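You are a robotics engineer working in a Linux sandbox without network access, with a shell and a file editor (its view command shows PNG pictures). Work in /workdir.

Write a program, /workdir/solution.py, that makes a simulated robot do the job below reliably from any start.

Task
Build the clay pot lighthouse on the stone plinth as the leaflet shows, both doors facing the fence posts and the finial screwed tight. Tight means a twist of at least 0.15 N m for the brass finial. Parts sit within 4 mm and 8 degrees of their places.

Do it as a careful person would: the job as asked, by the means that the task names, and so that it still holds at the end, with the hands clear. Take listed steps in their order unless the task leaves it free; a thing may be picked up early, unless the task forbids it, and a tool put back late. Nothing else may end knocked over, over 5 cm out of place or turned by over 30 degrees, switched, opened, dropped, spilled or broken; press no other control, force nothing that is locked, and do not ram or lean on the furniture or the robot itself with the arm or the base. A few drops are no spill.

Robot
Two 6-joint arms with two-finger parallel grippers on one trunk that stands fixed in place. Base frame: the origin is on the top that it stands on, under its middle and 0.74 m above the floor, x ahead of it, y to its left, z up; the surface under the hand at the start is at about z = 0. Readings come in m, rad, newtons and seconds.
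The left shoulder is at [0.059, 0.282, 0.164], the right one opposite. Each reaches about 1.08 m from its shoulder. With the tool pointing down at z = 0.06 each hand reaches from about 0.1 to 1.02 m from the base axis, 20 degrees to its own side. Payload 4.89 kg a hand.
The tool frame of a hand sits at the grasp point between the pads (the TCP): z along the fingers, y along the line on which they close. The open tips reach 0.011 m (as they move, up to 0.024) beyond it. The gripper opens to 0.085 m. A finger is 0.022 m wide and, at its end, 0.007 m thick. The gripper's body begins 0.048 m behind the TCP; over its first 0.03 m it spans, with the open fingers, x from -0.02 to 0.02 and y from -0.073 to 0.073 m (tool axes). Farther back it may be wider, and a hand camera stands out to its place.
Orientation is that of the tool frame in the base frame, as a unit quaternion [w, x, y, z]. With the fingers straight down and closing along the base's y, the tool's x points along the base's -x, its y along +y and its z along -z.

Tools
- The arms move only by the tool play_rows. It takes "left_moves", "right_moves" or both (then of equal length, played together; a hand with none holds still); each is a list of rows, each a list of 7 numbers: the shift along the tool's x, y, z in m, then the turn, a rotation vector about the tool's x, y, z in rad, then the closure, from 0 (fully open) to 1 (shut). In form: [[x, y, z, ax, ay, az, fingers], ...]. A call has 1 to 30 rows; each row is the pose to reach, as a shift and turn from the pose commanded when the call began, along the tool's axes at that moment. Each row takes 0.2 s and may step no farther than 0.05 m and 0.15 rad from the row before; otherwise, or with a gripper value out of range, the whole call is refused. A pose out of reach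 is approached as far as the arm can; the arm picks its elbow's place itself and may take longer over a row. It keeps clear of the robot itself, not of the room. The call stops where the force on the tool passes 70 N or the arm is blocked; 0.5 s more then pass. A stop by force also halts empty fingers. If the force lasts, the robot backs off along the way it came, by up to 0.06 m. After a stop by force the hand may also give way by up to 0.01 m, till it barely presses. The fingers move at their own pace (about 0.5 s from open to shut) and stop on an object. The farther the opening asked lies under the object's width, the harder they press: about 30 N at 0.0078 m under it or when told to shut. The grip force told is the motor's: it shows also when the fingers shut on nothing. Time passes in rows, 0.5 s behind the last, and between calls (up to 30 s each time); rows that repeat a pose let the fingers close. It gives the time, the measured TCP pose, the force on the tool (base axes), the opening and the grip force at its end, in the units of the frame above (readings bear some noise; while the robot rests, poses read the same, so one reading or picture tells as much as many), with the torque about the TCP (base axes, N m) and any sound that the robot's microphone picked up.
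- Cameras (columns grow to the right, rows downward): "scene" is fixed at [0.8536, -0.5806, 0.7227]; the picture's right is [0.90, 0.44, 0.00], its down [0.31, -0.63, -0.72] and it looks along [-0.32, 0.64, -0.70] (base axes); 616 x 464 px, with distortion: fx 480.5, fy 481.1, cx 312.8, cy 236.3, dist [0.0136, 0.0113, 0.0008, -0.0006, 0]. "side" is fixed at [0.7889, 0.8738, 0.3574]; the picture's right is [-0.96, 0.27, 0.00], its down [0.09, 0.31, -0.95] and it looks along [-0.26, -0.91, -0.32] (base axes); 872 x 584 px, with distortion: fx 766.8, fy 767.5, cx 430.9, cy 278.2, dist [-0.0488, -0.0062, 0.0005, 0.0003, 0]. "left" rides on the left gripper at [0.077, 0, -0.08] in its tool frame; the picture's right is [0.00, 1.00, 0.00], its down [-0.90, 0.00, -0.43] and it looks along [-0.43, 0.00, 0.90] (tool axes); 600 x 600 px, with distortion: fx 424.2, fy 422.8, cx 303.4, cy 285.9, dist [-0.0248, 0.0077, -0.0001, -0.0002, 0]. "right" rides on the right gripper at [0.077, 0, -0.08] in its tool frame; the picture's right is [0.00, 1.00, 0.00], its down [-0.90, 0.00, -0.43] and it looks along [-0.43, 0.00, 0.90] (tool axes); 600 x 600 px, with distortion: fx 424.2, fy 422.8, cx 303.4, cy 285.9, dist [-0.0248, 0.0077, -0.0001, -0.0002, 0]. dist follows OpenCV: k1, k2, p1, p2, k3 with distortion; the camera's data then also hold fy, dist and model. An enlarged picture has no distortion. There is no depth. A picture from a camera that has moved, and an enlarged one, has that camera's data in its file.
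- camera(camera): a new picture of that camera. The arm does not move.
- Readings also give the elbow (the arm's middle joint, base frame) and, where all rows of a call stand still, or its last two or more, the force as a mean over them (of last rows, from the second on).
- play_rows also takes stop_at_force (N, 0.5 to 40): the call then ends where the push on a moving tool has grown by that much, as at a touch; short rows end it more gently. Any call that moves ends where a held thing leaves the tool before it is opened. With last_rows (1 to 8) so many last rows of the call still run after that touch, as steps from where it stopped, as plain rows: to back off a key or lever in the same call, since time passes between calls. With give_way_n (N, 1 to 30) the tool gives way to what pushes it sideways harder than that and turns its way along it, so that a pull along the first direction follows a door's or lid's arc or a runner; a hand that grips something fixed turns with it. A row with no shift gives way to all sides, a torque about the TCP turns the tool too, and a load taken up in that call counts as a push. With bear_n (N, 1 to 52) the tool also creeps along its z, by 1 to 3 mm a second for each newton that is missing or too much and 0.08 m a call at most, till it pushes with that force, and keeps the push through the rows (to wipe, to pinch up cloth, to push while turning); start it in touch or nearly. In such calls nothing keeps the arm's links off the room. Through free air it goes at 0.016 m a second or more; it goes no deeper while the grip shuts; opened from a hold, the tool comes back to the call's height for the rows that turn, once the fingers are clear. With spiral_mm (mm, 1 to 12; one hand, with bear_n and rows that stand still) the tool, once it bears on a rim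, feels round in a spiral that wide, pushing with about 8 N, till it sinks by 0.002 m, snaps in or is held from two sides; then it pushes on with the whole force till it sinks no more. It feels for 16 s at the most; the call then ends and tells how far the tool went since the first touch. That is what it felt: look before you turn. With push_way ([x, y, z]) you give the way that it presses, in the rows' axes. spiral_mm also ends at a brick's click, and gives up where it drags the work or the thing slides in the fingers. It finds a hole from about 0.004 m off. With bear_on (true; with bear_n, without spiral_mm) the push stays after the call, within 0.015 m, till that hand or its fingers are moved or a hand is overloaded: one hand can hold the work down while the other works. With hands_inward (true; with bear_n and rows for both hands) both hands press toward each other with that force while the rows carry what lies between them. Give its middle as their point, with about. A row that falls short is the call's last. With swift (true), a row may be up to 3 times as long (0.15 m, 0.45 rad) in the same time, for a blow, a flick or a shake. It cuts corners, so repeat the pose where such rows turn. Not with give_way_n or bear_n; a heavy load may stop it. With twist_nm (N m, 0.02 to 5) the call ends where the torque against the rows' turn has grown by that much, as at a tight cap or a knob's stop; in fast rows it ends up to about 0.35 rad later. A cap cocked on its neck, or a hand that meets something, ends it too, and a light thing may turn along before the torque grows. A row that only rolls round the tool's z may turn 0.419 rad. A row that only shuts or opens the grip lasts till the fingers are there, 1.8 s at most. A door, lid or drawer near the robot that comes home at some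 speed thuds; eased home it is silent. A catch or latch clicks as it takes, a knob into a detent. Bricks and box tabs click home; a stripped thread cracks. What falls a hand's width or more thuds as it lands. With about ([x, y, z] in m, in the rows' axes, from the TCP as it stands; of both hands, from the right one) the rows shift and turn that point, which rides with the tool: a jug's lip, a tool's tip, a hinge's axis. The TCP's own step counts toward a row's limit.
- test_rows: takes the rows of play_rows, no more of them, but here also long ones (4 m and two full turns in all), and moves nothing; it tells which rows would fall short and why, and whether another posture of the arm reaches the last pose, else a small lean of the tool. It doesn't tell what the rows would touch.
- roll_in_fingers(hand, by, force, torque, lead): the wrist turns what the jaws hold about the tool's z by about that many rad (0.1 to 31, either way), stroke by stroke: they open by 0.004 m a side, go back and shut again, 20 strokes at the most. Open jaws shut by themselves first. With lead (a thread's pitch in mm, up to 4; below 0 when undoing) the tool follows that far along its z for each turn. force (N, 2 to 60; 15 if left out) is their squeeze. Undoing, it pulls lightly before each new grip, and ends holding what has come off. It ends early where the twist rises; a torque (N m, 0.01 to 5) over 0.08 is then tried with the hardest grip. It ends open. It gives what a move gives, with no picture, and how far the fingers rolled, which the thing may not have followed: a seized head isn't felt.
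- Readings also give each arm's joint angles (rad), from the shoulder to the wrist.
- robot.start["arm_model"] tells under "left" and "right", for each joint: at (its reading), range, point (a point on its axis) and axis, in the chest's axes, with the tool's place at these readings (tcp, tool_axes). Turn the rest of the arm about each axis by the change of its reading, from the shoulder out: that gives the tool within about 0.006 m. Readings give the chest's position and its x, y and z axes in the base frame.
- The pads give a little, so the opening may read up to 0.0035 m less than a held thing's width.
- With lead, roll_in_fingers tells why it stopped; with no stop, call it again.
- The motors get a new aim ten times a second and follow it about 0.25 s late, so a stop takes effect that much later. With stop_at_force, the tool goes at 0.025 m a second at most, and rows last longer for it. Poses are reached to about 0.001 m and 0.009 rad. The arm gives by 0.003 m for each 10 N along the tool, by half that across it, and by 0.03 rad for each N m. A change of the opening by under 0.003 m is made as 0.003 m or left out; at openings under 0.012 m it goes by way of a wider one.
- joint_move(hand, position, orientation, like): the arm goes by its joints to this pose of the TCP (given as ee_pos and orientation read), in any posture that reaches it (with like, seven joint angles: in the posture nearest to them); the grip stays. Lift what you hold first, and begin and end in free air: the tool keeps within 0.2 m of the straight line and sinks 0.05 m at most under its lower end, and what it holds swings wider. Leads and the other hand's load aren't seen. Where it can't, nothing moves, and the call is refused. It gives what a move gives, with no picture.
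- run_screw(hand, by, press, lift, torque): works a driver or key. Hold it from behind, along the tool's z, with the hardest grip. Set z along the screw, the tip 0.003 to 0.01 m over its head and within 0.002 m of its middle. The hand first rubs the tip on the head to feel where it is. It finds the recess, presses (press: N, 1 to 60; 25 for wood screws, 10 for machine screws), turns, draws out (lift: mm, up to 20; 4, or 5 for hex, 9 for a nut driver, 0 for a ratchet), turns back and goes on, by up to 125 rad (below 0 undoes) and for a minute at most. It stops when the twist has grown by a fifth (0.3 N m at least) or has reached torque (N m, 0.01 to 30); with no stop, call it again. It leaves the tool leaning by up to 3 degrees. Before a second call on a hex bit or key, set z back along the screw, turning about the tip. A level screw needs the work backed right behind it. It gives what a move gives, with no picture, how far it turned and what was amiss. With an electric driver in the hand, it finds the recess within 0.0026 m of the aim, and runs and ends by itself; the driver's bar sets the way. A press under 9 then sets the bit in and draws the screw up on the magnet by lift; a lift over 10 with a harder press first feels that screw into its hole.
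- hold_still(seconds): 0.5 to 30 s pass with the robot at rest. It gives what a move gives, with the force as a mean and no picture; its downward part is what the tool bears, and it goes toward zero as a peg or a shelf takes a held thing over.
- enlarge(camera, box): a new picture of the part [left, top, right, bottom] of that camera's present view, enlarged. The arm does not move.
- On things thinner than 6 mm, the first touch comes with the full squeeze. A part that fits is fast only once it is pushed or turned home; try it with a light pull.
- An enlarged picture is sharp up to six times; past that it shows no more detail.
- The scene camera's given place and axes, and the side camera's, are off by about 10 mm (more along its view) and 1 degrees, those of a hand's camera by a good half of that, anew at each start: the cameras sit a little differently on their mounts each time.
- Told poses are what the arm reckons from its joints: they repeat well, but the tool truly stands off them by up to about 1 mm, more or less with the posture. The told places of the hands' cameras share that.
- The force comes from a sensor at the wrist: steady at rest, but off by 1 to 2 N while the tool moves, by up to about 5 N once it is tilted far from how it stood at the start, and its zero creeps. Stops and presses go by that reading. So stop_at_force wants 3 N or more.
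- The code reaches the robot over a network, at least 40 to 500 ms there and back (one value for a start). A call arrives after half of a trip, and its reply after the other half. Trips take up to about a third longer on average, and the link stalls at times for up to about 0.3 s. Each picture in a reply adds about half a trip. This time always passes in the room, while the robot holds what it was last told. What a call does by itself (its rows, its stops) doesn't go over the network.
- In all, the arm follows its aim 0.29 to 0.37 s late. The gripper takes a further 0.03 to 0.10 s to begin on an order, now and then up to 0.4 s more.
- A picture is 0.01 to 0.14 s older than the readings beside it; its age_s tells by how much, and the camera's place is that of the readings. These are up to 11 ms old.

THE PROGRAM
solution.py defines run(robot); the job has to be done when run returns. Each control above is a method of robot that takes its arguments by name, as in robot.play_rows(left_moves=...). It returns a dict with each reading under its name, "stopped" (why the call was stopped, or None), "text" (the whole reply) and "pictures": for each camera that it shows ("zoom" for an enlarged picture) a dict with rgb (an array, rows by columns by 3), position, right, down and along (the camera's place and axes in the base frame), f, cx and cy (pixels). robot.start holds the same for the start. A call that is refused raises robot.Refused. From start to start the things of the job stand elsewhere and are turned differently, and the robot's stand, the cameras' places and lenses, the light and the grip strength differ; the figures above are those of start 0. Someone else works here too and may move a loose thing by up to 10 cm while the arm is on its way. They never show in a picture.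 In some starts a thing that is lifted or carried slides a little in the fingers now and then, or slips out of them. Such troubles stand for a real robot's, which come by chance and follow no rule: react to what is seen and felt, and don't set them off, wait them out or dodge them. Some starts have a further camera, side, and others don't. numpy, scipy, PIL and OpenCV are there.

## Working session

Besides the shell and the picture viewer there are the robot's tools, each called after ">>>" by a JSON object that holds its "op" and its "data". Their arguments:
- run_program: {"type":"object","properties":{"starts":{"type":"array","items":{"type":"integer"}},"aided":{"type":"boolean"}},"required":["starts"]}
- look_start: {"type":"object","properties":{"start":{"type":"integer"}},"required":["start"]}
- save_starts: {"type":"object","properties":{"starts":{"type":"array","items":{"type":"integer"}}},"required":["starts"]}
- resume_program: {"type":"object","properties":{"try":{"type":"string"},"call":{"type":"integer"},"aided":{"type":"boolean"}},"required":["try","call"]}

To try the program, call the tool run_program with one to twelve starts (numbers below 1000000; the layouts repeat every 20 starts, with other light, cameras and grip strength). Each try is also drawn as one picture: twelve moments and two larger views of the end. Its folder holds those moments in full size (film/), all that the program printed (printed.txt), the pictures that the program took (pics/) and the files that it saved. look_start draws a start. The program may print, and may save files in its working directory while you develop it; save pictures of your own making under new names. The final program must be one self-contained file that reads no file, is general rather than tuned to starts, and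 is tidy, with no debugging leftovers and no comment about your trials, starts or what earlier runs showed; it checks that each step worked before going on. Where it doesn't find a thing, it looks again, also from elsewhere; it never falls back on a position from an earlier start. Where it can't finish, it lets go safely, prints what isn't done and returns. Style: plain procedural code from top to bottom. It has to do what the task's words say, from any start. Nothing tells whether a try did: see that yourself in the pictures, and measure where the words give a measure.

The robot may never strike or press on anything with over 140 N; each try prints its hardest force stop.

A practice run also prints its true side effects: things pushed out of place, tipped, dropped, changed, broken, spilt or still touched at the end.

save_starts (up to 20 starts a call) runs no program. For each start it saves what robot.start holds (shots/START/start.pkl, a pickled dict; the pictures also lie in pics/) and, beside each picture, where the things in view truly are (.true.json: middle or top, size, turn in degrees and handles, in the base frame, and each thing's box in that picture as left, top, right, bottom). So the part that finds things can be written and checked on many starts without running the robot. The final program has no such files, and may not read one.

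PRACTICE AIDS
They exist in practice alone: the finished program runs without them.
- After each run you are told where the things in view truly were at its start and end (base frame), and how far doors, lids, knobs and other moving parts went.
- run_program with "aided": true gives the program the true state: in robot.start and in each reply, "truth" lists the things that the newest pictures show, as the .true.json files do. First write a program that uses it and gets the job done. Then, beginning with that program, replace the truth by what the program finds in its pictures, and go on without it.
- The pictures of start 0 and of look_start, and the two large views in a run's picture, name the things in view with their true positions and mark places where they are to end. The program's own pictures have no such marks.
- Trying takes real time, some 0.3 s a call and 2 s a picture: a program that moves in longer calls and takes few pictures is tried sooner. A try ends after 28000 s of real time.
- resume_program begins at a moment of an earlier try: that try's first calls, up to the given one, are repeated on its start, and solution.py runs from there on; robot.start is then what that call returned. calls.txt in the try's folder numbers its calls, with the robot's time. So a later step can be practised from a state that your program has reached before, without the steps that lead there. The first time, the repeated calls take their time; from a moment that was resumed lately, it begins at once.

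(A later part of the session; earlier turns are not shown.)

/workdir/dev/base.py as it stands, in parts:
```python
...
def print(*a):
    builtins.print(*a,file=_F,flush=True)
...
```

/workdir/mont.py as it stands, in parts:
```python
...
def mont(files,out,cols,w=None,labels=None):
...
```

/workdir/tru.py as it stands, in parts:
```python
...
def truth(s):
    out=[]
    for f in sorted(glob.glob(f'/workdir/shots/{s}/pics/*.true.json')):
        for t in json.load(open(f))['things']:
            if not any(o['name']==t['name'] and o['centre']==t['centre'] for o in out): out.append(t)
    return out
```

```bash
cd /workdir; ls; ls dev runs; cat dev/base.py; cat dev/vis0.py; cat solution.py | tail -60
```

```text
dev
mont.py
pics
runs
shots
solution.py
start0
tru.py
dev:
base.py
chroma.py
fitprof.py
vis0.py

runs:
002_start5
003_start4
004_start0
005_start0
005_start10
005_start16
005_start4
006_start2
006_start7
006_start9
007_start2
008_start1
008_start10
008_start12
008_start13
008_start14
008_start15
008_start17
008_start19
008_start6
008_start7
008_start8
008_start9
import time, pickle
import numpy as np, cv2
from scipy.spatial.transform import Rotation as Rot
np.set_printoptions(precision=4,suppress=True,linewidth=160)
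S={}
import builtins
_F=open("trace.txt","a")
def print(*a):
    builtins.print(*a,file=_F,flush=True)
def note(r):
    S['last']=r
    return r
def pose(h):
    r=S['last'];q=r[h+'_orientation']
    return np.array(r[h+'_ee_pos'],float),Rot.from_quat([q[1],q[2],q[3],q[0]]).as_matrix()
def orient(az,tilt,flip=False):
    """az: heading of the fingers, tilt from vertical; camera below/behind unless flip"""
    R=Rot.from_euler('z',az).as_matrix()@Rot.from_euler('y',np.pi-tilt).as_matrix()
    return R@np.diag([-1,-1,1]) if flip else R
def move(h,p,R,c=None,step=0.04,turn=0.13,**kw):
    p0,R0=pose(h)
    if c is None: c=S.get('c'+h,0)
    S['c'+h]=c
    d=R0.T@(np.array(p)-p0); w=Rot.from_matrix(R0.T@R).as_rotvec()
    n=int(max(1,np.ceil(np.linalg.norm(d)/step),np.ceil(np.linalg.norm(w)/turn)))
    assert n<=30,n
    rows=[[*map(float,d*k/n),*map(float,w*k/n),float(c)] for k in range(1,n+1)]
    t=time.time()
    r=note(S['robot'].play_rows(**{h+'_moves':rows},**kw))
    p1,R1=pose(h)
    print('move',h,n,'t',r['time'],'real %.1f'%(time.time()-t),'err',(p1-p)*1000,'rot',Rot.from_matrix(R1@R.T).as_rotvec(),'F',r[h+'_contact_force'],'w',r[h+'_width'],r[h+'_grasp_force'],'q',r[h+'_joint angles'],r['stopped'],list(r.get('pictures',{})))
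    return r
def proj(pic,P):
    P=np.asarray(P,float)-pic['position']
    z=P@pic['along']
    return np.stack([pic['cx']+pic['f']*(P@pic['right'])/z,pic['cy']+pic.get('fy',pic['f'])*(P@pic['down'])/z],-1),z
def zoom_at(cam,pic,P,rad):
    uv,z=proj(pic,P);r=pic['f']*rad/z
    H,W=pic['rgb'].shape[:2]
    box=[max(0,uv[0]-r*W/H),max(0,uv[1]-r),min(W,uv[0]+r*W/H),min(H,uv[1]+r)]
    t=time.time()
    o=S['robot'].enlarge(camera=cam,box=[int(b) for b in box])
    print('zoom',cam,box,o['text'][-100:],'real %.1f'%(time.time()-t))
    return o['pictures']['zoom']
LOG=[]
def snap(h,tag=''):
    r=S['robot'].camera(camera=h)
    pic=dict(r['pictures'][h]); pic['tool']=pose(h); pic['hand']=h; pic['tag']=tag; pic['width']=S['last'][h+'_width']; pic['q']=S['last'][h+'_joint angles']
    LOG.append(pic)
    return pic
def dump():
    pickle.dump((S['robot'].start,LOG),open('log.pkl','wb'))
CAM=np.array([0.077,0,-0.08]); ALONG=np.array([-0.4307,0,0.9025])
def aim(h,target,az,tilt,dist,flip=False,off=0.0):
    R=orient(np.radians(az),np.radians(tilt),flip)
    d=ALONG*np.cos(off)+np.array([0.9025,0,0.4307])*np.sin(off)
    return move(h,np.array(target)-R@(CAM+d*dist),R)
def reach(w): return 0.011+np.sqrt(0.0575**2-(w/2-0.0055)**2)-0.044
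def clo(w): return float(np.clip(1-w/0.085,0,1))
import numpy as np, cv2
from scipy.spatial.transform import Rotation as Rot
np.set_printoptions(precision=2,suppress=True,linewidth=170)
def unit(v): return v/np.maximum(np.linalg.norm(v,axis=-1,keepdims=True),1e-12)
def mkview(pic):
    img=pic['rgb']; f=pic['f']
    if 'dist' in pic:
        K=np.array([[f,0,pic['cx']],[0,pic['fy'],pic['cy']],[0,0,1]]); K2=K.copy(); K2[1,1]=f
        mx,my=cv2.initUndistortRectifyMap(K,np.array(pic['dist'],float),None,K2,img.shape[1::-1],cv2.CV_32FC1)
        img=cv2.remap(img,mx,my,cv2.INTER_CUBIC,borderMode=cv2.BORDER_REPLICATE)
    R=Rot.from_matrix(np.c_[pic['right'],pic['down'],pic['along']]).as_matrix()
    return dict(rgb=img,img=cv2.GaussianBlur(img.astype(np.float32),(0,0),0.7),R=R,p=np.array(pic['position'],float),f=f,c=np.array([pic['cx'],pic['cy']]),pic=pic)
def project(v,X):
    Y=(X-v['p'])@v['R']
    return v['c']+v['f']*Y[...,:2]/Y[...,2:],Y[...,2]
def cast(prof,o,d):
    r0,z0=prof[:-1].T; dr,dz=np.diff(prof,axis=0).T; dz=np.where(abs(dz)<1e-5,1e-5,dz)
    k=dr/dz; e=r0+k*(o[2]-z0); g=k*d[:,2:]
    a=(d[:,:2]**2).sum(1)[:,None]-g*g; b=(d[:,:2]@o[:2])[:,None]-e*g; c=o[:2]@o[:2]-e*e
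    with np.errstate(all='ignore'):
        t=(-b+np.array([-1,1])[:,None,None]*np.sqrt(b*b-a*c))/a
        w=(o[2]+t*d[:,2:]-z0)/dz
        t=np.where((w>=0)&(w<=1)&(t>0),t,np.inf).min(0)
    return t.min(1),np.where(np.isfinite(t.min(1)),t.argmin(1),-1)
def rev_samples(prof,eye,n=48,m=10):
    """(i,w,alpha,is_circle)"""
    out=[]
    al=np.arange(n)*2*np.pi/n
    for i in range(len(prof)):
        if prof[i,0]>1e-4: out.append(np.c_[np.full(n,i),np.zeros(n),al,np.ones(n)])
    for i in range(len(prof)-1):
        (r0,z0),(r1,z1)=prof[i:i+2]
        if z1-z0<2e-3: continue
        cs=(r0+(r1-r0)/(z1-z0)*(eye[2]-z0))/np.hypot(*eye[:2])
        if abs(cs)<0.98:
            for s in(-1,1): out.append(np.c_[np.full(m,i),(np.arange(m)+.5)/m,np.full(m,np.arctan2(eye[1],eye[0])+s*np.arccos(cs)),np.zeros(m)])
    return np.vstack(out)
def rev_points(prof,S):
    i=S[:,0].astype(int); j=np.minimum(i+1,len(prof)-1); w=S[:,1:2]; rz=prof[i]*(1-w)+prof[j]*w
    c,s=np.cos(S[:,2]),np.sin(S[:,2]); d=prof[j]-prof[i]
    X=np.c_[rz[:,0]*c,rz[:,0]*s,rz[:,1]]
    T=np.where(S[:,3:]>0,np.c_[-s,c,0*c],unit(np.c_[d[:,0]*c,d[:,0]*s,d[:,1]]))
    return X,T
def search(v,uv,n,reach,thr=3):
    s=np.arange(-reach-1,reach+1.01,0.5)
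    P=(uv[:,None]+s[None,:,None]*n[:,None]).astype(np.float32)
    t=n[:,None,::-1]*np.array([1,-1],np.float32)
    C=sum(cv2.remap(v['img'],(P+k*t).astype(np.float32),None,cv2.INTER_CUBIC) for k in(-1,0,1))/3
    G=np.linalg.norm(C[:,2:]-C[:,:-2],axis=2); s=s[1:-1]
    pk=(G[:,1:-1]>=G[:,:-2])&(G[:,1:-1]>G[:,2:])
    sc=np.where(pk,np.sqrt(G[:,1:-1])*np.exp(-0.5*(s[1:-1]/reach*1.5)**2),0)
    k=sc.argmax(1)+1; r=np.arange(len(k)); a,b,c=G[r,k-1],G[r,k],G[r,k+1]
    off=s[k]+0.25*(a-c)/np.minimum(a-2*b+c,-1e-6)
    H,W=v['img'].shape[:2]
    ok=(sc.max(1)>0)&(b>thr)&(uv>4).all(1)&(uv<[W-5,H-5]).all(1)
    return off,ok,b
    R=Rot.from_euler('z',az).as_matrix()@Rot.from_euler('y',np.pi-tilt).as_matrix()
    return R@np.diag([-1,-1,1]) if flip else R
def move(h,p,R,c=None,step=0.04,turn=0.13,**kw):
    p0,R0=pose(h)
    if c is None: c=S.get('c'+h,0)
    S['c'+h]=c
    d=R0.T@(np.array(p)-p0); w=Rot.from_matrix(R0.T@R).as_rotvec()
    n=int(max(1,np.ceil(np.linalg.norm(d)/step),np.ceil(np.linalg.norm(w)/turn)))
    assert n<=30,n
    rows=[[*map(float,d*k/n),*map(float,w*k/n),float(c)] for k in range(1,n+1)]
    t=time.time()
    r=note(S['robot'].play_rows(**{h+'_moves':rows},**kw))
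    p1,R1=pose(h)
    print('move',h,n,'t',r['time'],'real %.1f'%(time.time()-t),'err',(p1-p)*1000,'rot',Rot.from_matrix(R1@R.T).as_rotvec(),'F',r[h+'_contact_force'],'w',r[h+'_width'],r[h+'_grasp_force'],'q',r[h+'_joint angles'],r['stopped'],list(r.get('pictures',{})))
    return r
def proj(pic,P):
    P=np.asarray(P,float)-pic['position']
    z=P@pic['along']
    return np.stack([pic['cx']+pic['f']*(P@pic['right'])/z,pic['cy']+pic.get('fy',pic['f'])*(P@pic['down'])/z],-1),z
def zoom_at(cam,pic,P,rad):
    uv,z=proj(pic,P);r=pic['f']*rad/z
    H,W=pic['rgb'].shape[:2]
    box=[max(0,uv[0]-r*W/H),max(0,uv[1]-r),min(W,uv[0]+r*W/H),min(H,uv[1]+r)]
    t=time.time()
    o=S['robot'].enlarge(camera=cam,box=[int(b) for b in box])
    print('zoom',cam,box,o['text'][-100:],'real %.1f'%(time.time()-t))
    return o['pictures']['zoom']
LOG=[]
def snap(h,tag=''):
    r=S['robot'].camera(camera=h)
    pic=dict(r['pictures'][h]); pic['tool']=pose(h); pic['hand']=h; pic['tag']=tag; pic['width']=S['last'][h+'_width']; pic['q']=S['last'][h+'_joint angles']
    LOG.append(pic)
    return pic
def dump():
    pickle.dump((S['robot'].start,LOG),open('log.pkl','wb'))
CAM=np.array([0.077,0,-0.08]); ALONG=np.array([-0.4307,0,0.9025])
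def aim(h,target,az,tilt,dist,flip=False,off=0.0):
    R=orient(np.radians(az),np.radians(tilt),flip)
    d=ALONG*np.cos(off)+np.array([0.9025,0,0.4307])*np.sin(off)
    return move(h,np.array(target)-R@(CAM+d*dist),R)
def reach(w): return 0.011+np.sqrt(0.0575**2-(w/2-0.0055)**2)-0.044
def clo(w): return float(np.clip(1-w/0.085,0,1))
def campose(h,eye,az,tilt):
    R=orient(np.radians(az),np.radians(tilt))
    return move(h,np.array(eye)-R@CAM,R)
def run(robot):
    S['robot']=robot; note(robot.start)
    for h,s in (('left',1),('right',-1)):
        if abs(S['last'][h+'_joint angles'][0])>1.5:
            r=note(robot.joint_move(hand=h,position=[0.5,s*0.62,0.36],orientation=[0,0,1,0],like=[-0.7,0,0,1.6,1.6,1.57,-0.7])); print(r['text'])
    move('left',[0.40,0.62,0.40],orient(0,0))
    for h,s in (('right',-1),('left',1)):
        y0=0.04
        for x,y,z,az,tilt in ((0.52,0.40,0.48,0,-20),(0.31,0.28,0.48,0,0),(0.63,0.28,0.42,0,-30),(0.52,0.14,0.48,0,-20)):
            campose(h,(x,y0+s*y,z),az,tilt); snap(h)
        for az in (-90,30,150):
            move(h,[0.46,0.04,0.33],orient(np.radians(-s*az),0)); snap(h)
        move(h,[0.46,0.04+s*0.1,0.36],orient(0,0))
        move(h,[0.40,s*0.62,0.40],orient(0,0))
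    dump()
```

View /workdir/start0/pics/000_scene.png

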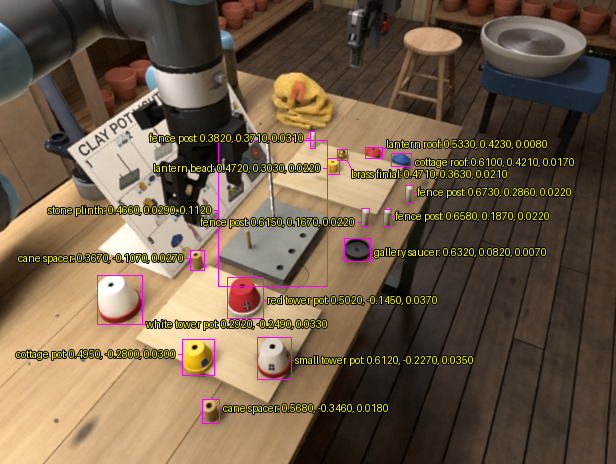

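```bash
cd /workdir; ls runs/008_start7 runs/008_start7/film runs/008_start7/pics | head -80; cat runs/008_start7/trace.txt | cut -c1-260; cat mont.py tru.py
```

```text
runs/008_start7:
calls.txt
film
film.png
log.pkl
pics
printed.txt
solution.py
trace.txt

runs/008_start7/film:
00_0s.png
01_5s.png
02_11s.png
03_17s.png
04_22s.png
05_32s.png
06_39s.png
07_45s.png
08_51s.png
09_56s.png
10_66s.png
11_70s.png

runs/008_start7/pics:
000_left.json
000_left.png
000_right.json
000_right.png
000_scene.json
000_scene.png
000_side.json
000_side.png
003_right.json
003_right.png
006_right.json
006_right.png
009_right.json
009_right.png
011_right.json
011_right.png
014_right.json
014_right.png
016_right.json
016_right.png
019_right.json
019_right.png
025_left.json
025_left.png
027_left.json
027_left.png
030_left.json
030_left.png
032_left.json
032_left.png
035_left.json
035_left.png
037_left.json
037_left.png
040_left.json
040_left.png
move left 8 t 2.5 real 3.8 err [-0.9  0.2  0. ] rot [-0.004 -0.002 -0.002] F [-0.3, -0.2, 0.2] w 0.0852 0.0 q [-0.883, -0.276, 0.0, 1.669, 1.393, 1.567, -0.885] None []
move right 7 t 4.9 real 5.8 err [-0.3947  0.1     0.311 ] rot [ 0.0036  0.0006 -0.0027] F [-0.6, 0.4, 0.0] w 0.0852 0.1 q [-0.129, 0.222, 0.0, 1.192, 1.066, 1.611, -0.119] None []
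move right 6 t 7.5 real 7.0 err [-0.2 -0.3 -0.4] rot [-0.008 -0.002 -0.   ] F [0.1, -0.3, 0.2] w 0.0852 0.1 q [0.14, -0.326, 0.0, 1.705, 1.379, 1.578, 0.14] None []
move right 8 t 10.6 real 7.4 err [ 0.116  1.1   -0.618] rot [ 0.001  -0.0036  0.0039] F [-0.6, -0.3, 0.2] w 0.0852 0.0 q [0.065, 0.642, 0.0, 0.757, 0.88, 1.538, 0.052] None []
move right 5 t 13.0 real 5.3 err [ 0.4053 -0.3     0.611 ] rot [0.0007 0.0026 0.0039] F [0.0, -0.2, 0.1] w 0.0852 0.2 q [0.295, 0.44, 0.0, 0.897, 0.998, 1.47, 0.274] None []
move right 13 t 17.0 real 10.0 err [0.4 0.4 0.2] rot [ 0.0028 -0.     -0.0071] F [0.2, -0.4, 0.4] w 0.0852 0.0 q [0.634, 0.244, 0.0, 1.337, 1.583, 1.569, 2.21] None []
move right 17 t 21.9 real 11.3 err [0.3 0.4 0.2] rot [-0.0025  0.0014  0.0047] F [-0.1, -0.7, 0.1] w 0.0852 0.0 q [0.634, 0.248, 0.0, 1.332, 1.576, 1.571, 0.105] None []
move right 17 t 26.7 real 11.7 err [-0.1  0.1  0. ] rot [-0.0014  0.0024 -0.0022] F [0.0, -0.2, 0.3] w 0.0852 0.1 q [0.634, 0.246, 0.0, 1.335, 1.578, 1.569, -1.983] None []
move right 21 t 32.3 real 12.8 err [-0.1 -0.5 -0.5] rot [0.006 0.    0.002] F [-0.2, -0.2, 0.3] w 0.0852 0.1 q [0.478, 0.066, 0.0, 1.47, 1.539, 1.566, 0.476] None []
move right 15 t 36.3 real 10.1 err [-1.3  0.5  2.5] rot [-0.002 -0.002 -0.004] F [-0.1, 0.2, 0.5] w 0.0852 0.1 q [-0.88, -0.278, 0.0, 1.665, 1.389, 1.569, -0.878] None []
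move left 7 t 38.7 real 3.8 err [0.9053 0.6    0.111 ] rot [-0.0006  0.0049  0.0082] F [-0.1, 0.0, 1.1] w 0.0852 0.1 q [-0.265, 0.22, 0.0, 1.196, 1.073, 1.66, -0.244] None []
move left 6 t 41.5 real 2.4 err [-1.2  1.4 -0.7] rot [ 0.002 -0.006 -0.006] F [0.0, -0.7, -0.4] w 0.0852 0.1 q [-0.11, -0.412, 0.0, 1.758, 1.351, 1.571, -0.119] None []
move left 8 t 44.6 real 2.6 err [ 0.016 -0.9   -1.318] rot [-0.003   0.0047 -0.0033] F [-0.8, -0.2, 0.8] w 0.0852 0.0 q [-0.047, 0.595, 0.0, 0.838, 0.906, 1.593, -0.045] None []
move left 5 t 47.0 real 2.0 err [0.0053 0.1    0.511 ] rot [0.0023 0.0006 0.0016] F [0.0, 0.5, -0.4] w 0.0852 0.1 q [0.175, 0.342, 0.0, 1.035, 1.031, 1.511, 0.166] None []
move left 13 t 51.0 real 3.4 err [1.4 0.  0. ] rot [-0.0014 -0.0042  0.0028] F [-0.4, -0.4, 0.2] w 0.0852 0.1 q [0.513, 0.103, 0.0, 1.506, 1.613, 1.573, 2.087] None []
move left 17 t 55.9 real 3.7 err [-0.1  0.2 -0.4] rot [-0.0039  0.001  -0.0022] F [0.1, -0.4, -0.4] w 0.0852 0.0 q [0.513, 0.101, 0.0, 1.51, 1.611, 1.567, -0.012] None []
move left 17 t 60.7 real 3.5 err [-0.3  0.1  0. ] rot [ 0.0025 -0.0014  0.0047] F [-0.6, -0.6, 0.1] w 0.0852 0.1 q [0.517, 0.103, 0.0, 1.506, 1.607, 1.574, -2.098] None []
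move left 21 t 66.3 real 3.6 err [ 0.5 -0.7 -0.2] rot [-0.004  0.002 -0.006] F [-0.8, -1.1, -0.4] w 0.0852 0.0 q [0.332, -0.051, 0.0, 1.588, 1.536, 1.567, 0.325] None []
move left 13 t 69.9 real 3.3 err [-2.1 -0.1  3.1] rot [ 0.002  0.    -0.002] F [-0.5, -1.1, -0.7] w 0.0852 0.0 q [-0.881, -0.278, 0.0, 1.663, 1.386, 1.573, -0.883] None []
import sys
from PIL import Image, ImageDraw
def mont(files,out,cols,w=None,labels=None):
    ims=[Image.open(f).convert('RGB') if isinstance(f,str) else f for f in files]
    if w: ims=[i.resize((w,int(i.height*w/i.width)),Image.LANCZOS) for i in ims]
    W=max(i.width for i in ims);H=max(i.height for i in ims)
    rows=(len(ims)+cols-1)//cols
    M=Image.new('RGB',(W*cols,H*rows))
    d=ImageDraw.Draw(M)
    for k,i in enumerate(ims):
        M.paste(i,((k%cols)*W,(k//cols)*H))
        d.text(((k%cols)*W+3,(k//cols)*H+3),labels[k] if labels else (str(files[k])[-28:] if isinstance(files[k],str) else str(k)),fill=(255,255,0))
    M.save(out)
if __name__=='__main__':
    mont(sys.argv[4:],sys.argv[1],int(sys.argv[2]),int(sys.argv[3]) or None)
import json,glob,os
def truth(s):
    out=[]
    for f in sorted(glob.glob(f'/workdir/shots/{s}/pics/*.true.json')):
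        for t in json.load(open(f))['things']:
            if not any(o['name']==t['name'] and o['centre']==t['centre'] for o in out): out.append(t)
    return out
```

```bash
cd /workdir; python3 -c "
import pickle,numpy as np
from tru import truth
np.set_printoptions(precision=3,suppress=True,linewidth=200)
for s in range(20):
    st=pickle.load(open(f'shots/{s}/start.pkl','rb'))
    print(s,np.array(st['left_ee_pos']),np.array(st['left_joint angles']),np.array(st['right_ee_pos']),np.array(st['right_joint angles']),list(st['pictures']))
print(st['arm_model'])
print(truth(7))
"
```

```text
0 [0.543 0.282 0.331] [ 0.009 -0.019  0.     1.628  1.611  1.571  0.007] [ 0.525 -0.198  0.322] [0.182 0.014 0.    1.621 1.635 1.571 0.183] ['scene', 'right', 'left', 'side']
1 [0.544 0.271 0.287] [0.031 0.002 0.    1.723 1.726 1.571 0.031] [ 0.545 -0.13   0.324] [0.3   0.136 0.    1.482 1.618 1.571 0.297] ['scene', 'right', 'left', 'side']
2 [0.553 0.4   0.331] [-0.234 -0.038  0.     1.651  1.611  1.571 -0.234] [ 0.595 -0.169  0.294] [0.211 0.206 0.    1.478 1.682 1.571 0.211] ['scene', 'right', 'left', 'side']
3 [0.55  0.244 0.352] [0.084 0.026 0.    1.531 1.557 1.571 0.084] [ 0.583 -0.223  0.288] [0.119 0.129 0.    1.581 1.71  1.571 0.119] ['scene', 'right', 'left', 'side']
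4 [0.663 0.315 0.291] [-0.049  0.255  0.     1.422  1.676  1.571 -0.049] [ 0.606 -0.129  0.282] [0.271 0.272 0.    1.426 1.698 1.571 0.271] ['scene', 'right', 'left', 'side']
5 [0.574 0.428 0.349] [-0.279  0.01   0.     1.553  1.566  1.571 -0.278] [ 0.533 -0.174  0.284] [0.225 0.068 0.    1.66  1.73  1.571 0.225] ['scene', 'right', 'left', 'side']
6 [0.633 0.273 0.319] [0.023 0.201 0.    1.421 1.621 1.571 0.023] [ 0.526 -0.197  0.291] [0.185 0.024 0.    1.689 1.716 1.571 0.185] ['scene', 'right', 'left', 'side']
7 [0.496 0.346 0.331] [-0.141 -0.166  0.     1.763  1.597  1.571 -0.143] [ 0.547 -0.129  0.298] [0.3   0.143 0.    1.543 1.689 1.569 0.302] ['scene', 'right', 'left', 'side']
8 [0.489 0.425 0.261] [-0.328 -0.182  0.     1.955  1.775  1.571 -0.328] [ 0.634 -0.132  0.251] [0.255 0.342 0.    1.412 1.754 1.571 0.253] ['scene', 'right', 'left', 'side']
9 [0.51  0.235 0.317] [ 0.112 -0.054  0.     1.7    1.646  1.571  0.112] [ 0.571 -0.249  0.282] [0.072 0.084 0.    1.649 1.733 1.571 0.072] ['scene', 'right', 'left', 'side']
10 [0.341 0.829 0.324] [ 2.445 -1.471  0.     1.063 -0.407  1.571  2.445] [ 0.653 -0.282  0.272] [0.007 0.255 0.    1.473 1.728 1.571 0.007] ['scene', 'right', 'left', 'side']
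11 [0.517 0.217 0.323] [ 0.148 -0.023  0.     1.653  1.63   1.571  0.147] [ 0.52  -0.211  0.301] [ 0.159 -0.003  0.     1.693  1.688  1.573  0.159] ['scene', 'right', 'left', 'side']
12 [0.601 0.444 0.277] [-0.295  0.091  0.     1.655  1.747  1.571 -0.295] [ 0.546 -0.13   0.334] [0.298 0.138 0.    1.456 1.59  1.569 0.297] ['scene', 'right', 'left', 'side']
13 [0.629 0.468 0.248] [-0.321  0.175  0.     1.634  1.808  1.571 -0.321] [ 0.594 -0.18   0.285] [0.192 0.194 0.    1.517 1.709 1.571 0.192] ['scene', 'right', 'left', 'side']
14 [0.529 0.19  0.294] [0.197 0.037 0.    1.669 1.707 1.571 0.197] [ 0.573 -0.242  0.309] [0.084 0.084 0.    1.58  1.665 1.571 0.084] ['scene', 'right', 'left', 'side']
15 [0.574 0.466 0.287] [-0.353  0.024  0.     1.7    1.724  1.571 -0.351] [ 0.56  -0.037  0.255] [0.44  0.311 0.    1.443 1.756 1.571 0.442] ['scene', 'right', 'left', 'side']
16 [0.508 0.238 0.253] [ 0.103 -0.038  0.     1.85   1.812  1.571  0.103] [ 0.521 -0.209  0.343] [ 0.162 -0.007  0.     1.588  1.581  1.571  0.162] ['scene', 'right', 'left', 'side']
17 [0.396 0.398 0.269] [-0.346 -0.442  0.     2.108  1.667  1.571 -0.346] [ 0.557 -0.069  0.348] [0.393 0.241 0.    1.297 1.538 1.571 0.393] ['scene', 'right', 'left', 'side']
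18 [0.561 0.301 0.336] [-0.03   0.014  0.     1.583  1.597  1.571 -0.031] [ 0.537 -0.16   0.285] [0.25  0.093 0.    1.63  1.721 1.573 0.248] ['scene', 'right', 'left', 'side']
19 [0.541 0.332 0.351] [-0.096 -0.052  0.     1.611  1.559  1.571 -0.096] [ 0.55  -0.111  0.293] [0.33  0.176 0.    1.517 1.693 1.569 0.33 ] ['scene', 'right', 'left', 'side']
{'left': {'at': [-0.09669, -0.05166, 0.0, 1.61042, 1.5591, 1.5708, -0.09669], 'range': [[-2.96706, 2.96706], [-1.65806, 1.95477], [0.0, 0.0], [0.03491, 2.86234], [-1.15192, 4.76475], [-2.96706, 2.96706], [-3.05433, 3.05433]], 'point': [[0.06, 0.42, 0.0], [0.0733, 0.2826, 0.0], [0.0733, 0.2826, 0.0], [0.0388, 0.4109, 0.4245], [0.429, 0.4487, 0.4292], [0.4412, 0.3223, 0.4292], [0.5408, 0.332, 0.3292]], 'axis': [[0.0, 0.0, -1.0], [-0.0965, 0.9953, 0.0], [0.0, 0.0, 0.0], [-0.0965, 0.9953, 0.0], [0.0965, -0.9953, 0.0], [0.9953, 0.0965, 0.0003], [-0.0003, 0.0, 1.0]], 'slides': [False, False, False, False, False, False, False], 'tcp': [0.5409, 0.332, 0.1871], 'tool_axes': [[-1.0, 0.0, -0.0003], [0.0, 1.0, 0.0], [0.0003, 0.0, -1.0]]}, 'right': {'at': [0.32952, 0.17541, 0.0, 1.51704, 1.69349, 1.56975, 0.32969], 'range': [[-2.96706, 2.96706], [-1.65806, 1.95477], [0.0, 0.0], [0.03491, 2.86234], [-1.15192, 4.76475], [-2.96706, 2.96706], [-3.05433, 3.05433]], 'point': [[0.06, -0.42, 0.0], [0.0153, -0.2894, 0.0], [0.0153, -0.2894, 0.0], [0.1279, -0.3894, 0.4185], [0.4961, -0.2634, 0.3709], [0.455, -0.1433, 0.3709], [0.5497, -0.1108, 0.271]], 'axis': [[0.0, 0.0, 1.0], [-0.3236, 0.9462, 0.0], [0.0, 0.0, 0.0], [-0.3236, 0.9462, 0.0], [0.3236, -0.9462, 0.0], [-0.9462, -0.3236, -0.001], [0.0006, 0.0014, -1.0]], 'slides': [False, False, False, False, False, False, False], 'tcp': [0.5497, -0.1106, 0.129], 'tool_axes': [[-1.0, 0.0001, -0.0006], [0.0001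, 1.0, 0.0014], [0.0006, 0.0014, -1.0]]}}
[{'name': 'stone plinth', 'centre': [0.462, 0.087, 0.112], 'size': [0.2, 0.15, 0.224], 'yaw': 98.0, 'tilt': 0, 'foot_top_z': [0.0, 0.224], 'box': [-15, 32, 160, 235]}, {'name': 'white tower pot', 'centre': [0.381, -0.208, 0.042], 'size': [0.076, 0.076, 0.066], 'yaw': -73.0, 'tilt': 0, 'foot_top_z': [0.009, 0.075]}, {'name': 'cane spacer', 'centre': [0.449, -0.303, 0.018], 'size': [0.021, 0.021, 0.036], 'yaw': 130.0, 'tilt': 0, 'foot_top_z': [0.0, 0.036]}, {'name': 'red tower pot', 'centre': [0.654, -0.092, 0.033], 'size': [0.066, 0.066, 0.055], 'yaw': -86.0, 'tilt': 11, 'foot_top_z': [0.0, 0.067]}, {'name': 'cane spacer', 'centre': [0.602, -0.169, 0.027], 'size': [0.021, 0.021, 0.036], 'yaw': 119.0, 'tilt': 0, 'foot_top_z': [0.009, 0.045]}, {'name': 'small tower pot', 'centre': [0.591, -0.273, 0.031], 'size': [0.058, 0.058, 0.051], 'yaw': -38.0, 'tilt': 11, 'foot_top_z': [-0.002, 0.063]}, {'name': 'gallery saucer', 'centre': [0.635, 0.038, 0.007], 'size': [0.055, 0.055, 0.014], 'yaw': 35.0, 'tilt': 0, 'foot_top_z': [0.0, 0.014], 'box': [3, 282, 60, 332]}, {'name': 'lantern bead', 'centre': [0.48, 0.355, 0.022], 'size': [0.028, 0.028, 0.026], 'yaw': 90.0, 'tilt': 0, 'foot_top_z': [0.009, 0.035], 'box': [303, 145, 337, 181]}, {'name': 'lantern roof', 'centre': [0.614, 0.366, 0.017], 'size': [0.042, 0.042, 0.016], 'yaw': 82.0, 'tilt': 0, 'foot_top_z': [0.009, 0.025], 'box': [309, 272, 350, 311]}, {'name': 'cottage pot', 'centre': [0.387, -0.066, 0.03], 'size': [0.052, 0.052, 0.042], 'yaw': 93.0, 'tilt': 0, 'foot_top_z': [0.009, 0.051]}, {'name': 'cottage roof', 'centre': [0.697, 0.294, 0.012], 'size': [0.048, 0.048, 0.024], 'yaw': 121.0, 'tilt': 0, 'foot_top_z': [0.0, 0.024], 'box': [244, 334, 286, 372]}, {'name': 'fence post', 'centre':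 [0.349, 0.358, 0.022], 'size': [0.014, 0.014, 0.044], 'yaw': -124.0, 'tilt': 0, 'foot_top_z': [0.0, 0.044], 'box': [316, -25, 336, 7]}, {'name': 'fence post', 'centre': [0.566, 0.499, 0.022], 'size': [0.014, 0.014, 0.044], 'yaw': -6.0, 'tilt': 0, 'foot_top_z': [0.0, 0.044], 'box': [452, 238, 479, 265]}, {'name': 'fence post', 'centre': [0.589, 0.472, 0.007], 'size': [0.014, 0.014, 0.044], 'yaw': 178.0, 'tilt': 90, 'foot_top_z': [-0.001, 0.015], 'box': [409, 259, 453, 274]}, {'name': 'fence post', 'centre': [0.549, 0.574, 0.022], 'size': [0.014, 0.014, 0.044], 'yaw': -31.0, 'tilt': 0, 'foot_top_z': [0.0, 0.044], 'box': [528, 221, 562, 248]}, {'name': 'brass finial', 'centre': [0.48, 0.415, 0.021], 'size': [0.024, 0.024, 0.024], 'yaw': 90.0, 'tilt': 0, 'foot_top_z': [0.009, 0.033], 'box': [371, 147, 400, 176]}]
```

View /workdir/runs/008_start7/film.png

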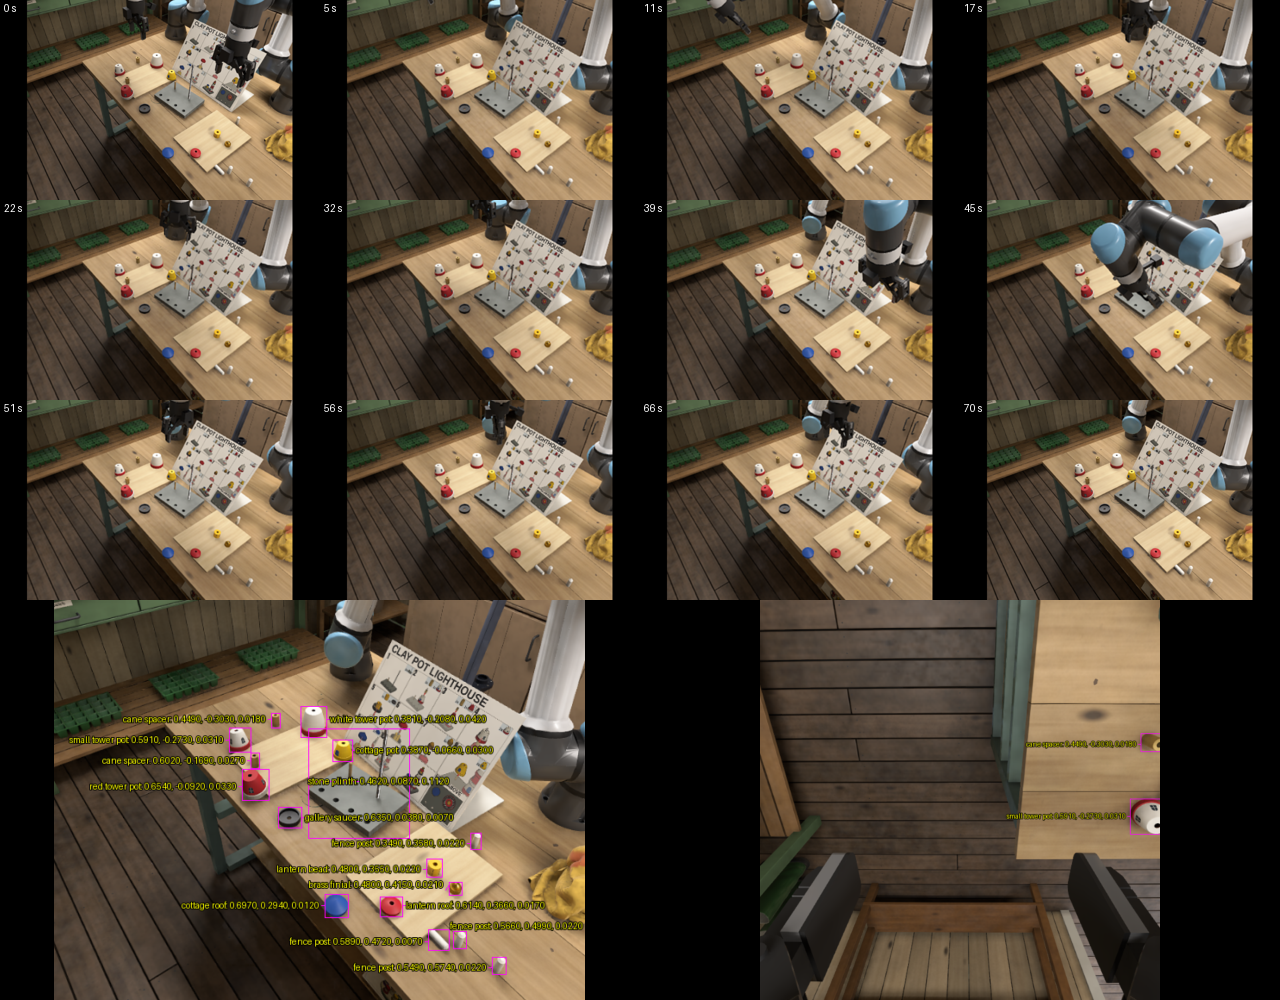

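```bash
cd /workdir; python3 mont.py pics/s7.png 4 450 $(ls runs/008_start7/pics/0[0-9][1-9]_*.png runs/008_start7/pics/0[1-9]0_*.png | sort | head -14)
```

```text
(no output)
```

View /workdir/pics/s7.png

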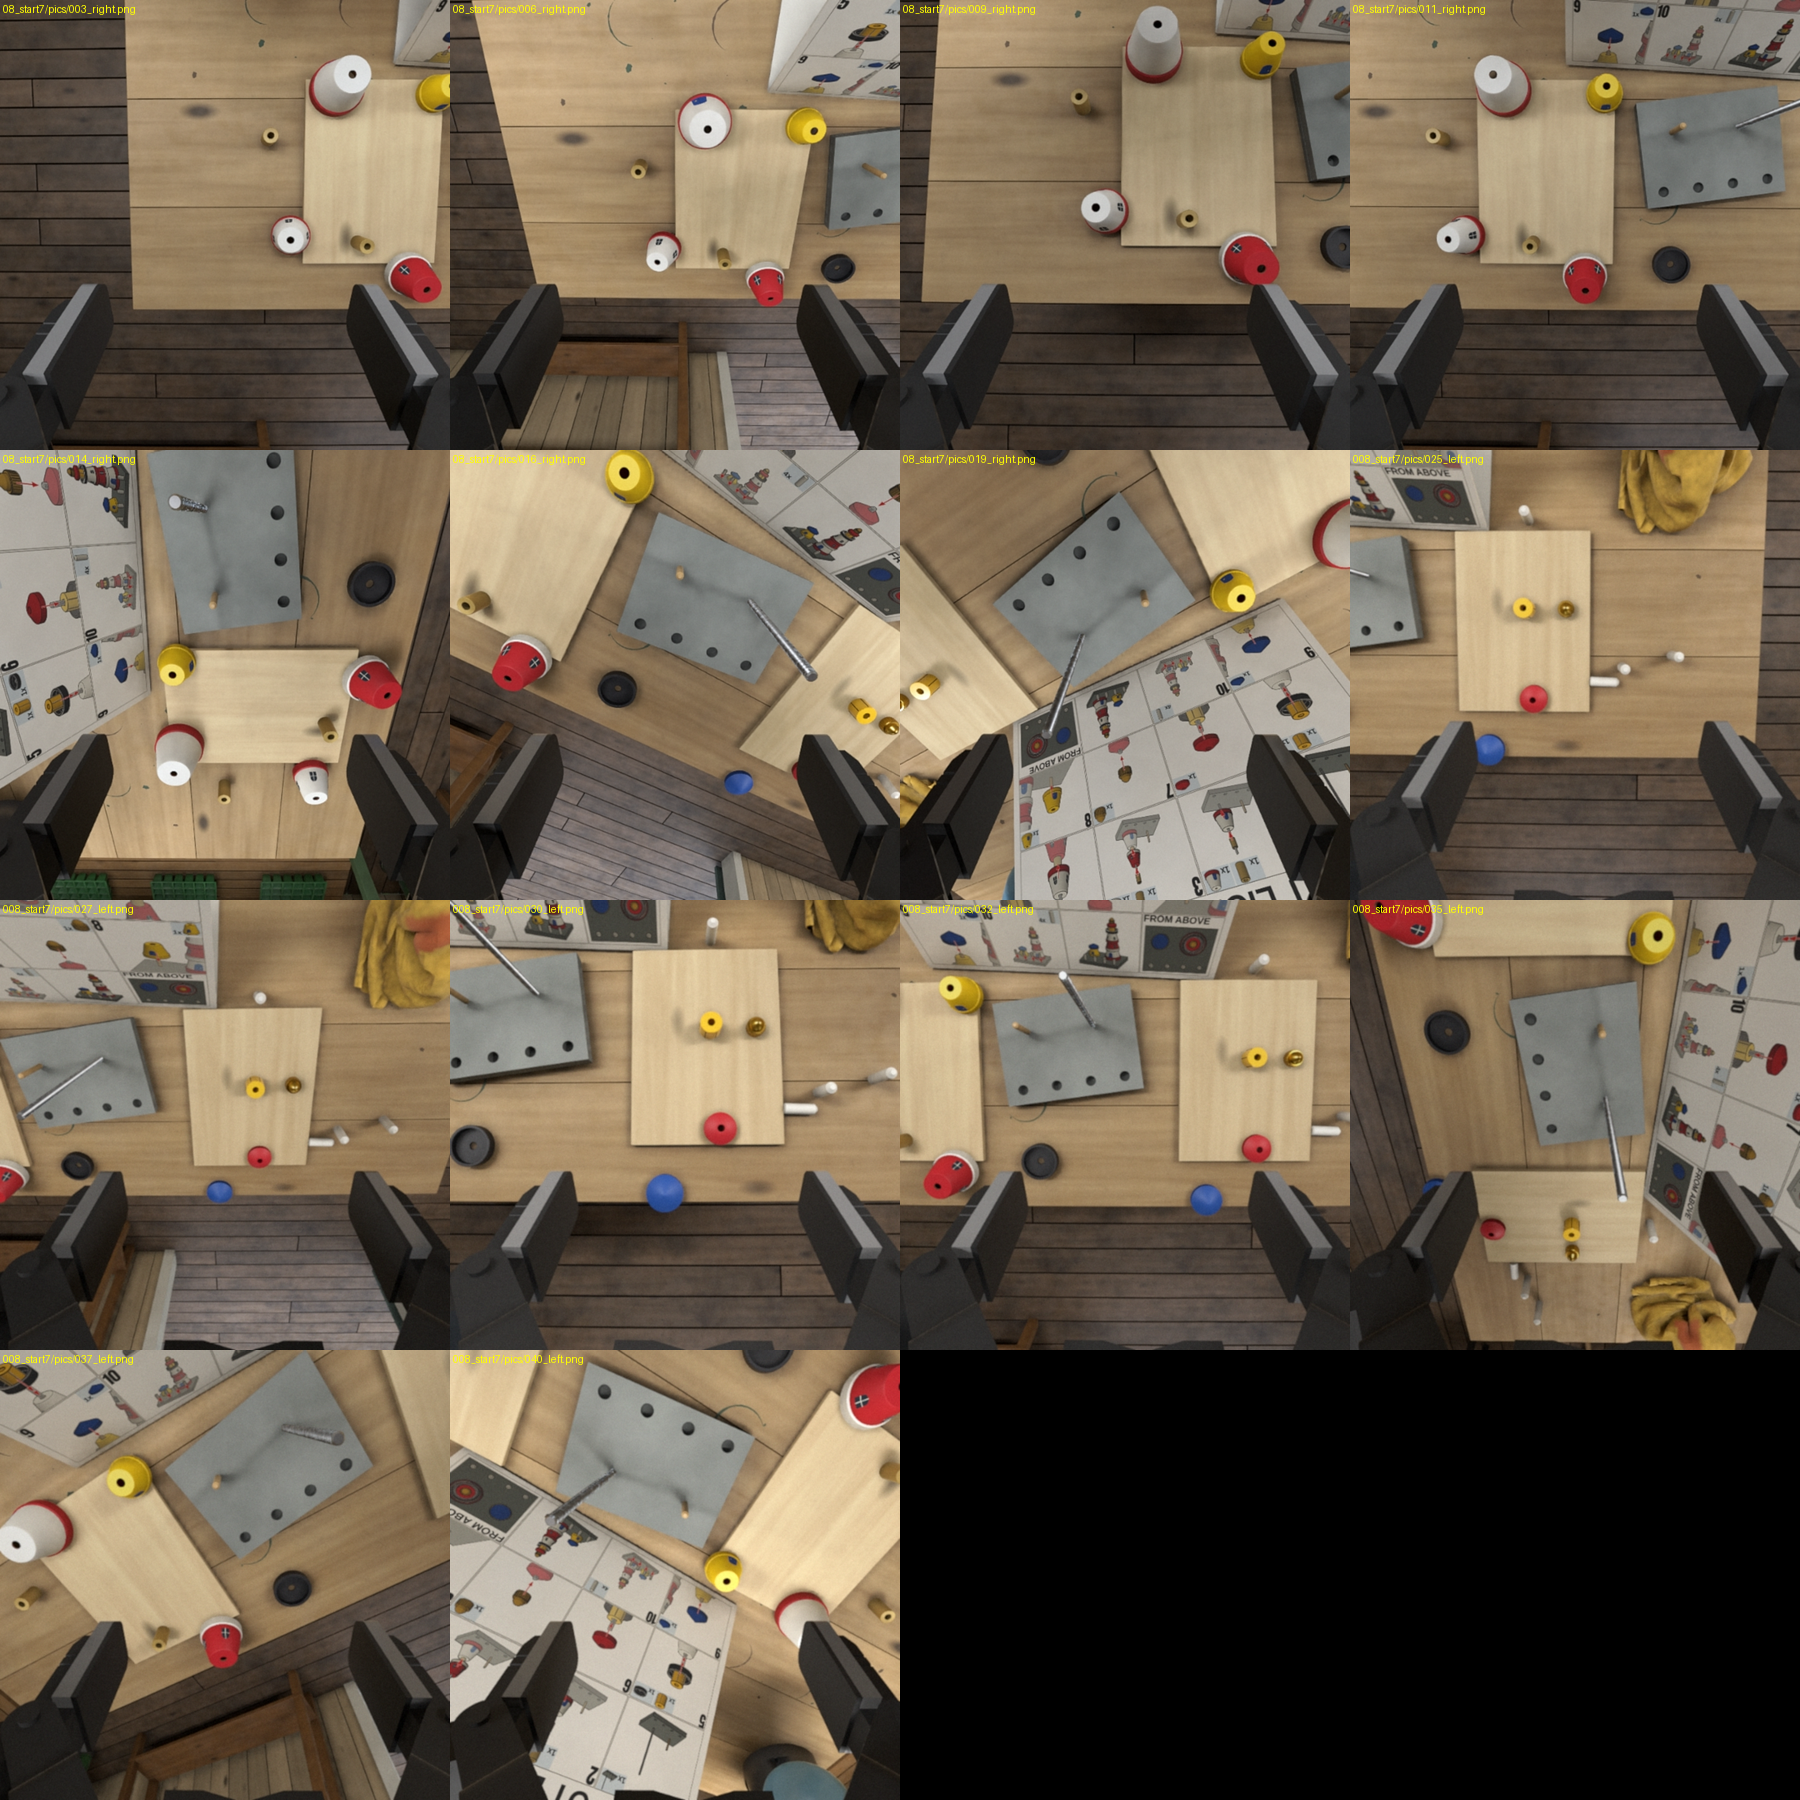

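```bash
cd /workdir; cat > /tmp/a.py <<'E'
import pickle,numpy as np,cv2
from PIL import Image
from mont import mont
from scipy.spatial.transform import Rotation as Rot
np.set_printoptions(precision=5,suppress=True,linewidth=200)
ims=[]
for s in (1,6,8,9,12,13,14,15,17,19):
    st,L=pickle.load(open(f'runs/008_start{s}/log.pkl','rb'))
    for k in (3,12): ims.append(Image.fromarray(L[k]['rgb']))
mont(ims,'pics/t.png',5,380)
for p in L:
    tp,tR=p['tool']; print(p['hand'],(np.array(p['position'])-tp)@tR*1000,p['along'],p['position'],np.array(p['along'])@tR)
E
PYTHONPATH=. python3 /tmp/a.py
```

```text
Traceback (most recent call last):
  File "/tmp/a.py", line 1, in <module>
    import pickle,numpy as np,cv2
ModuleNotFoundError: No module named 'cv2'
```

View /workdir/pics/t.png

```text
The path /workdir/pics/t.png does not exist. Please provide a valid path.
```

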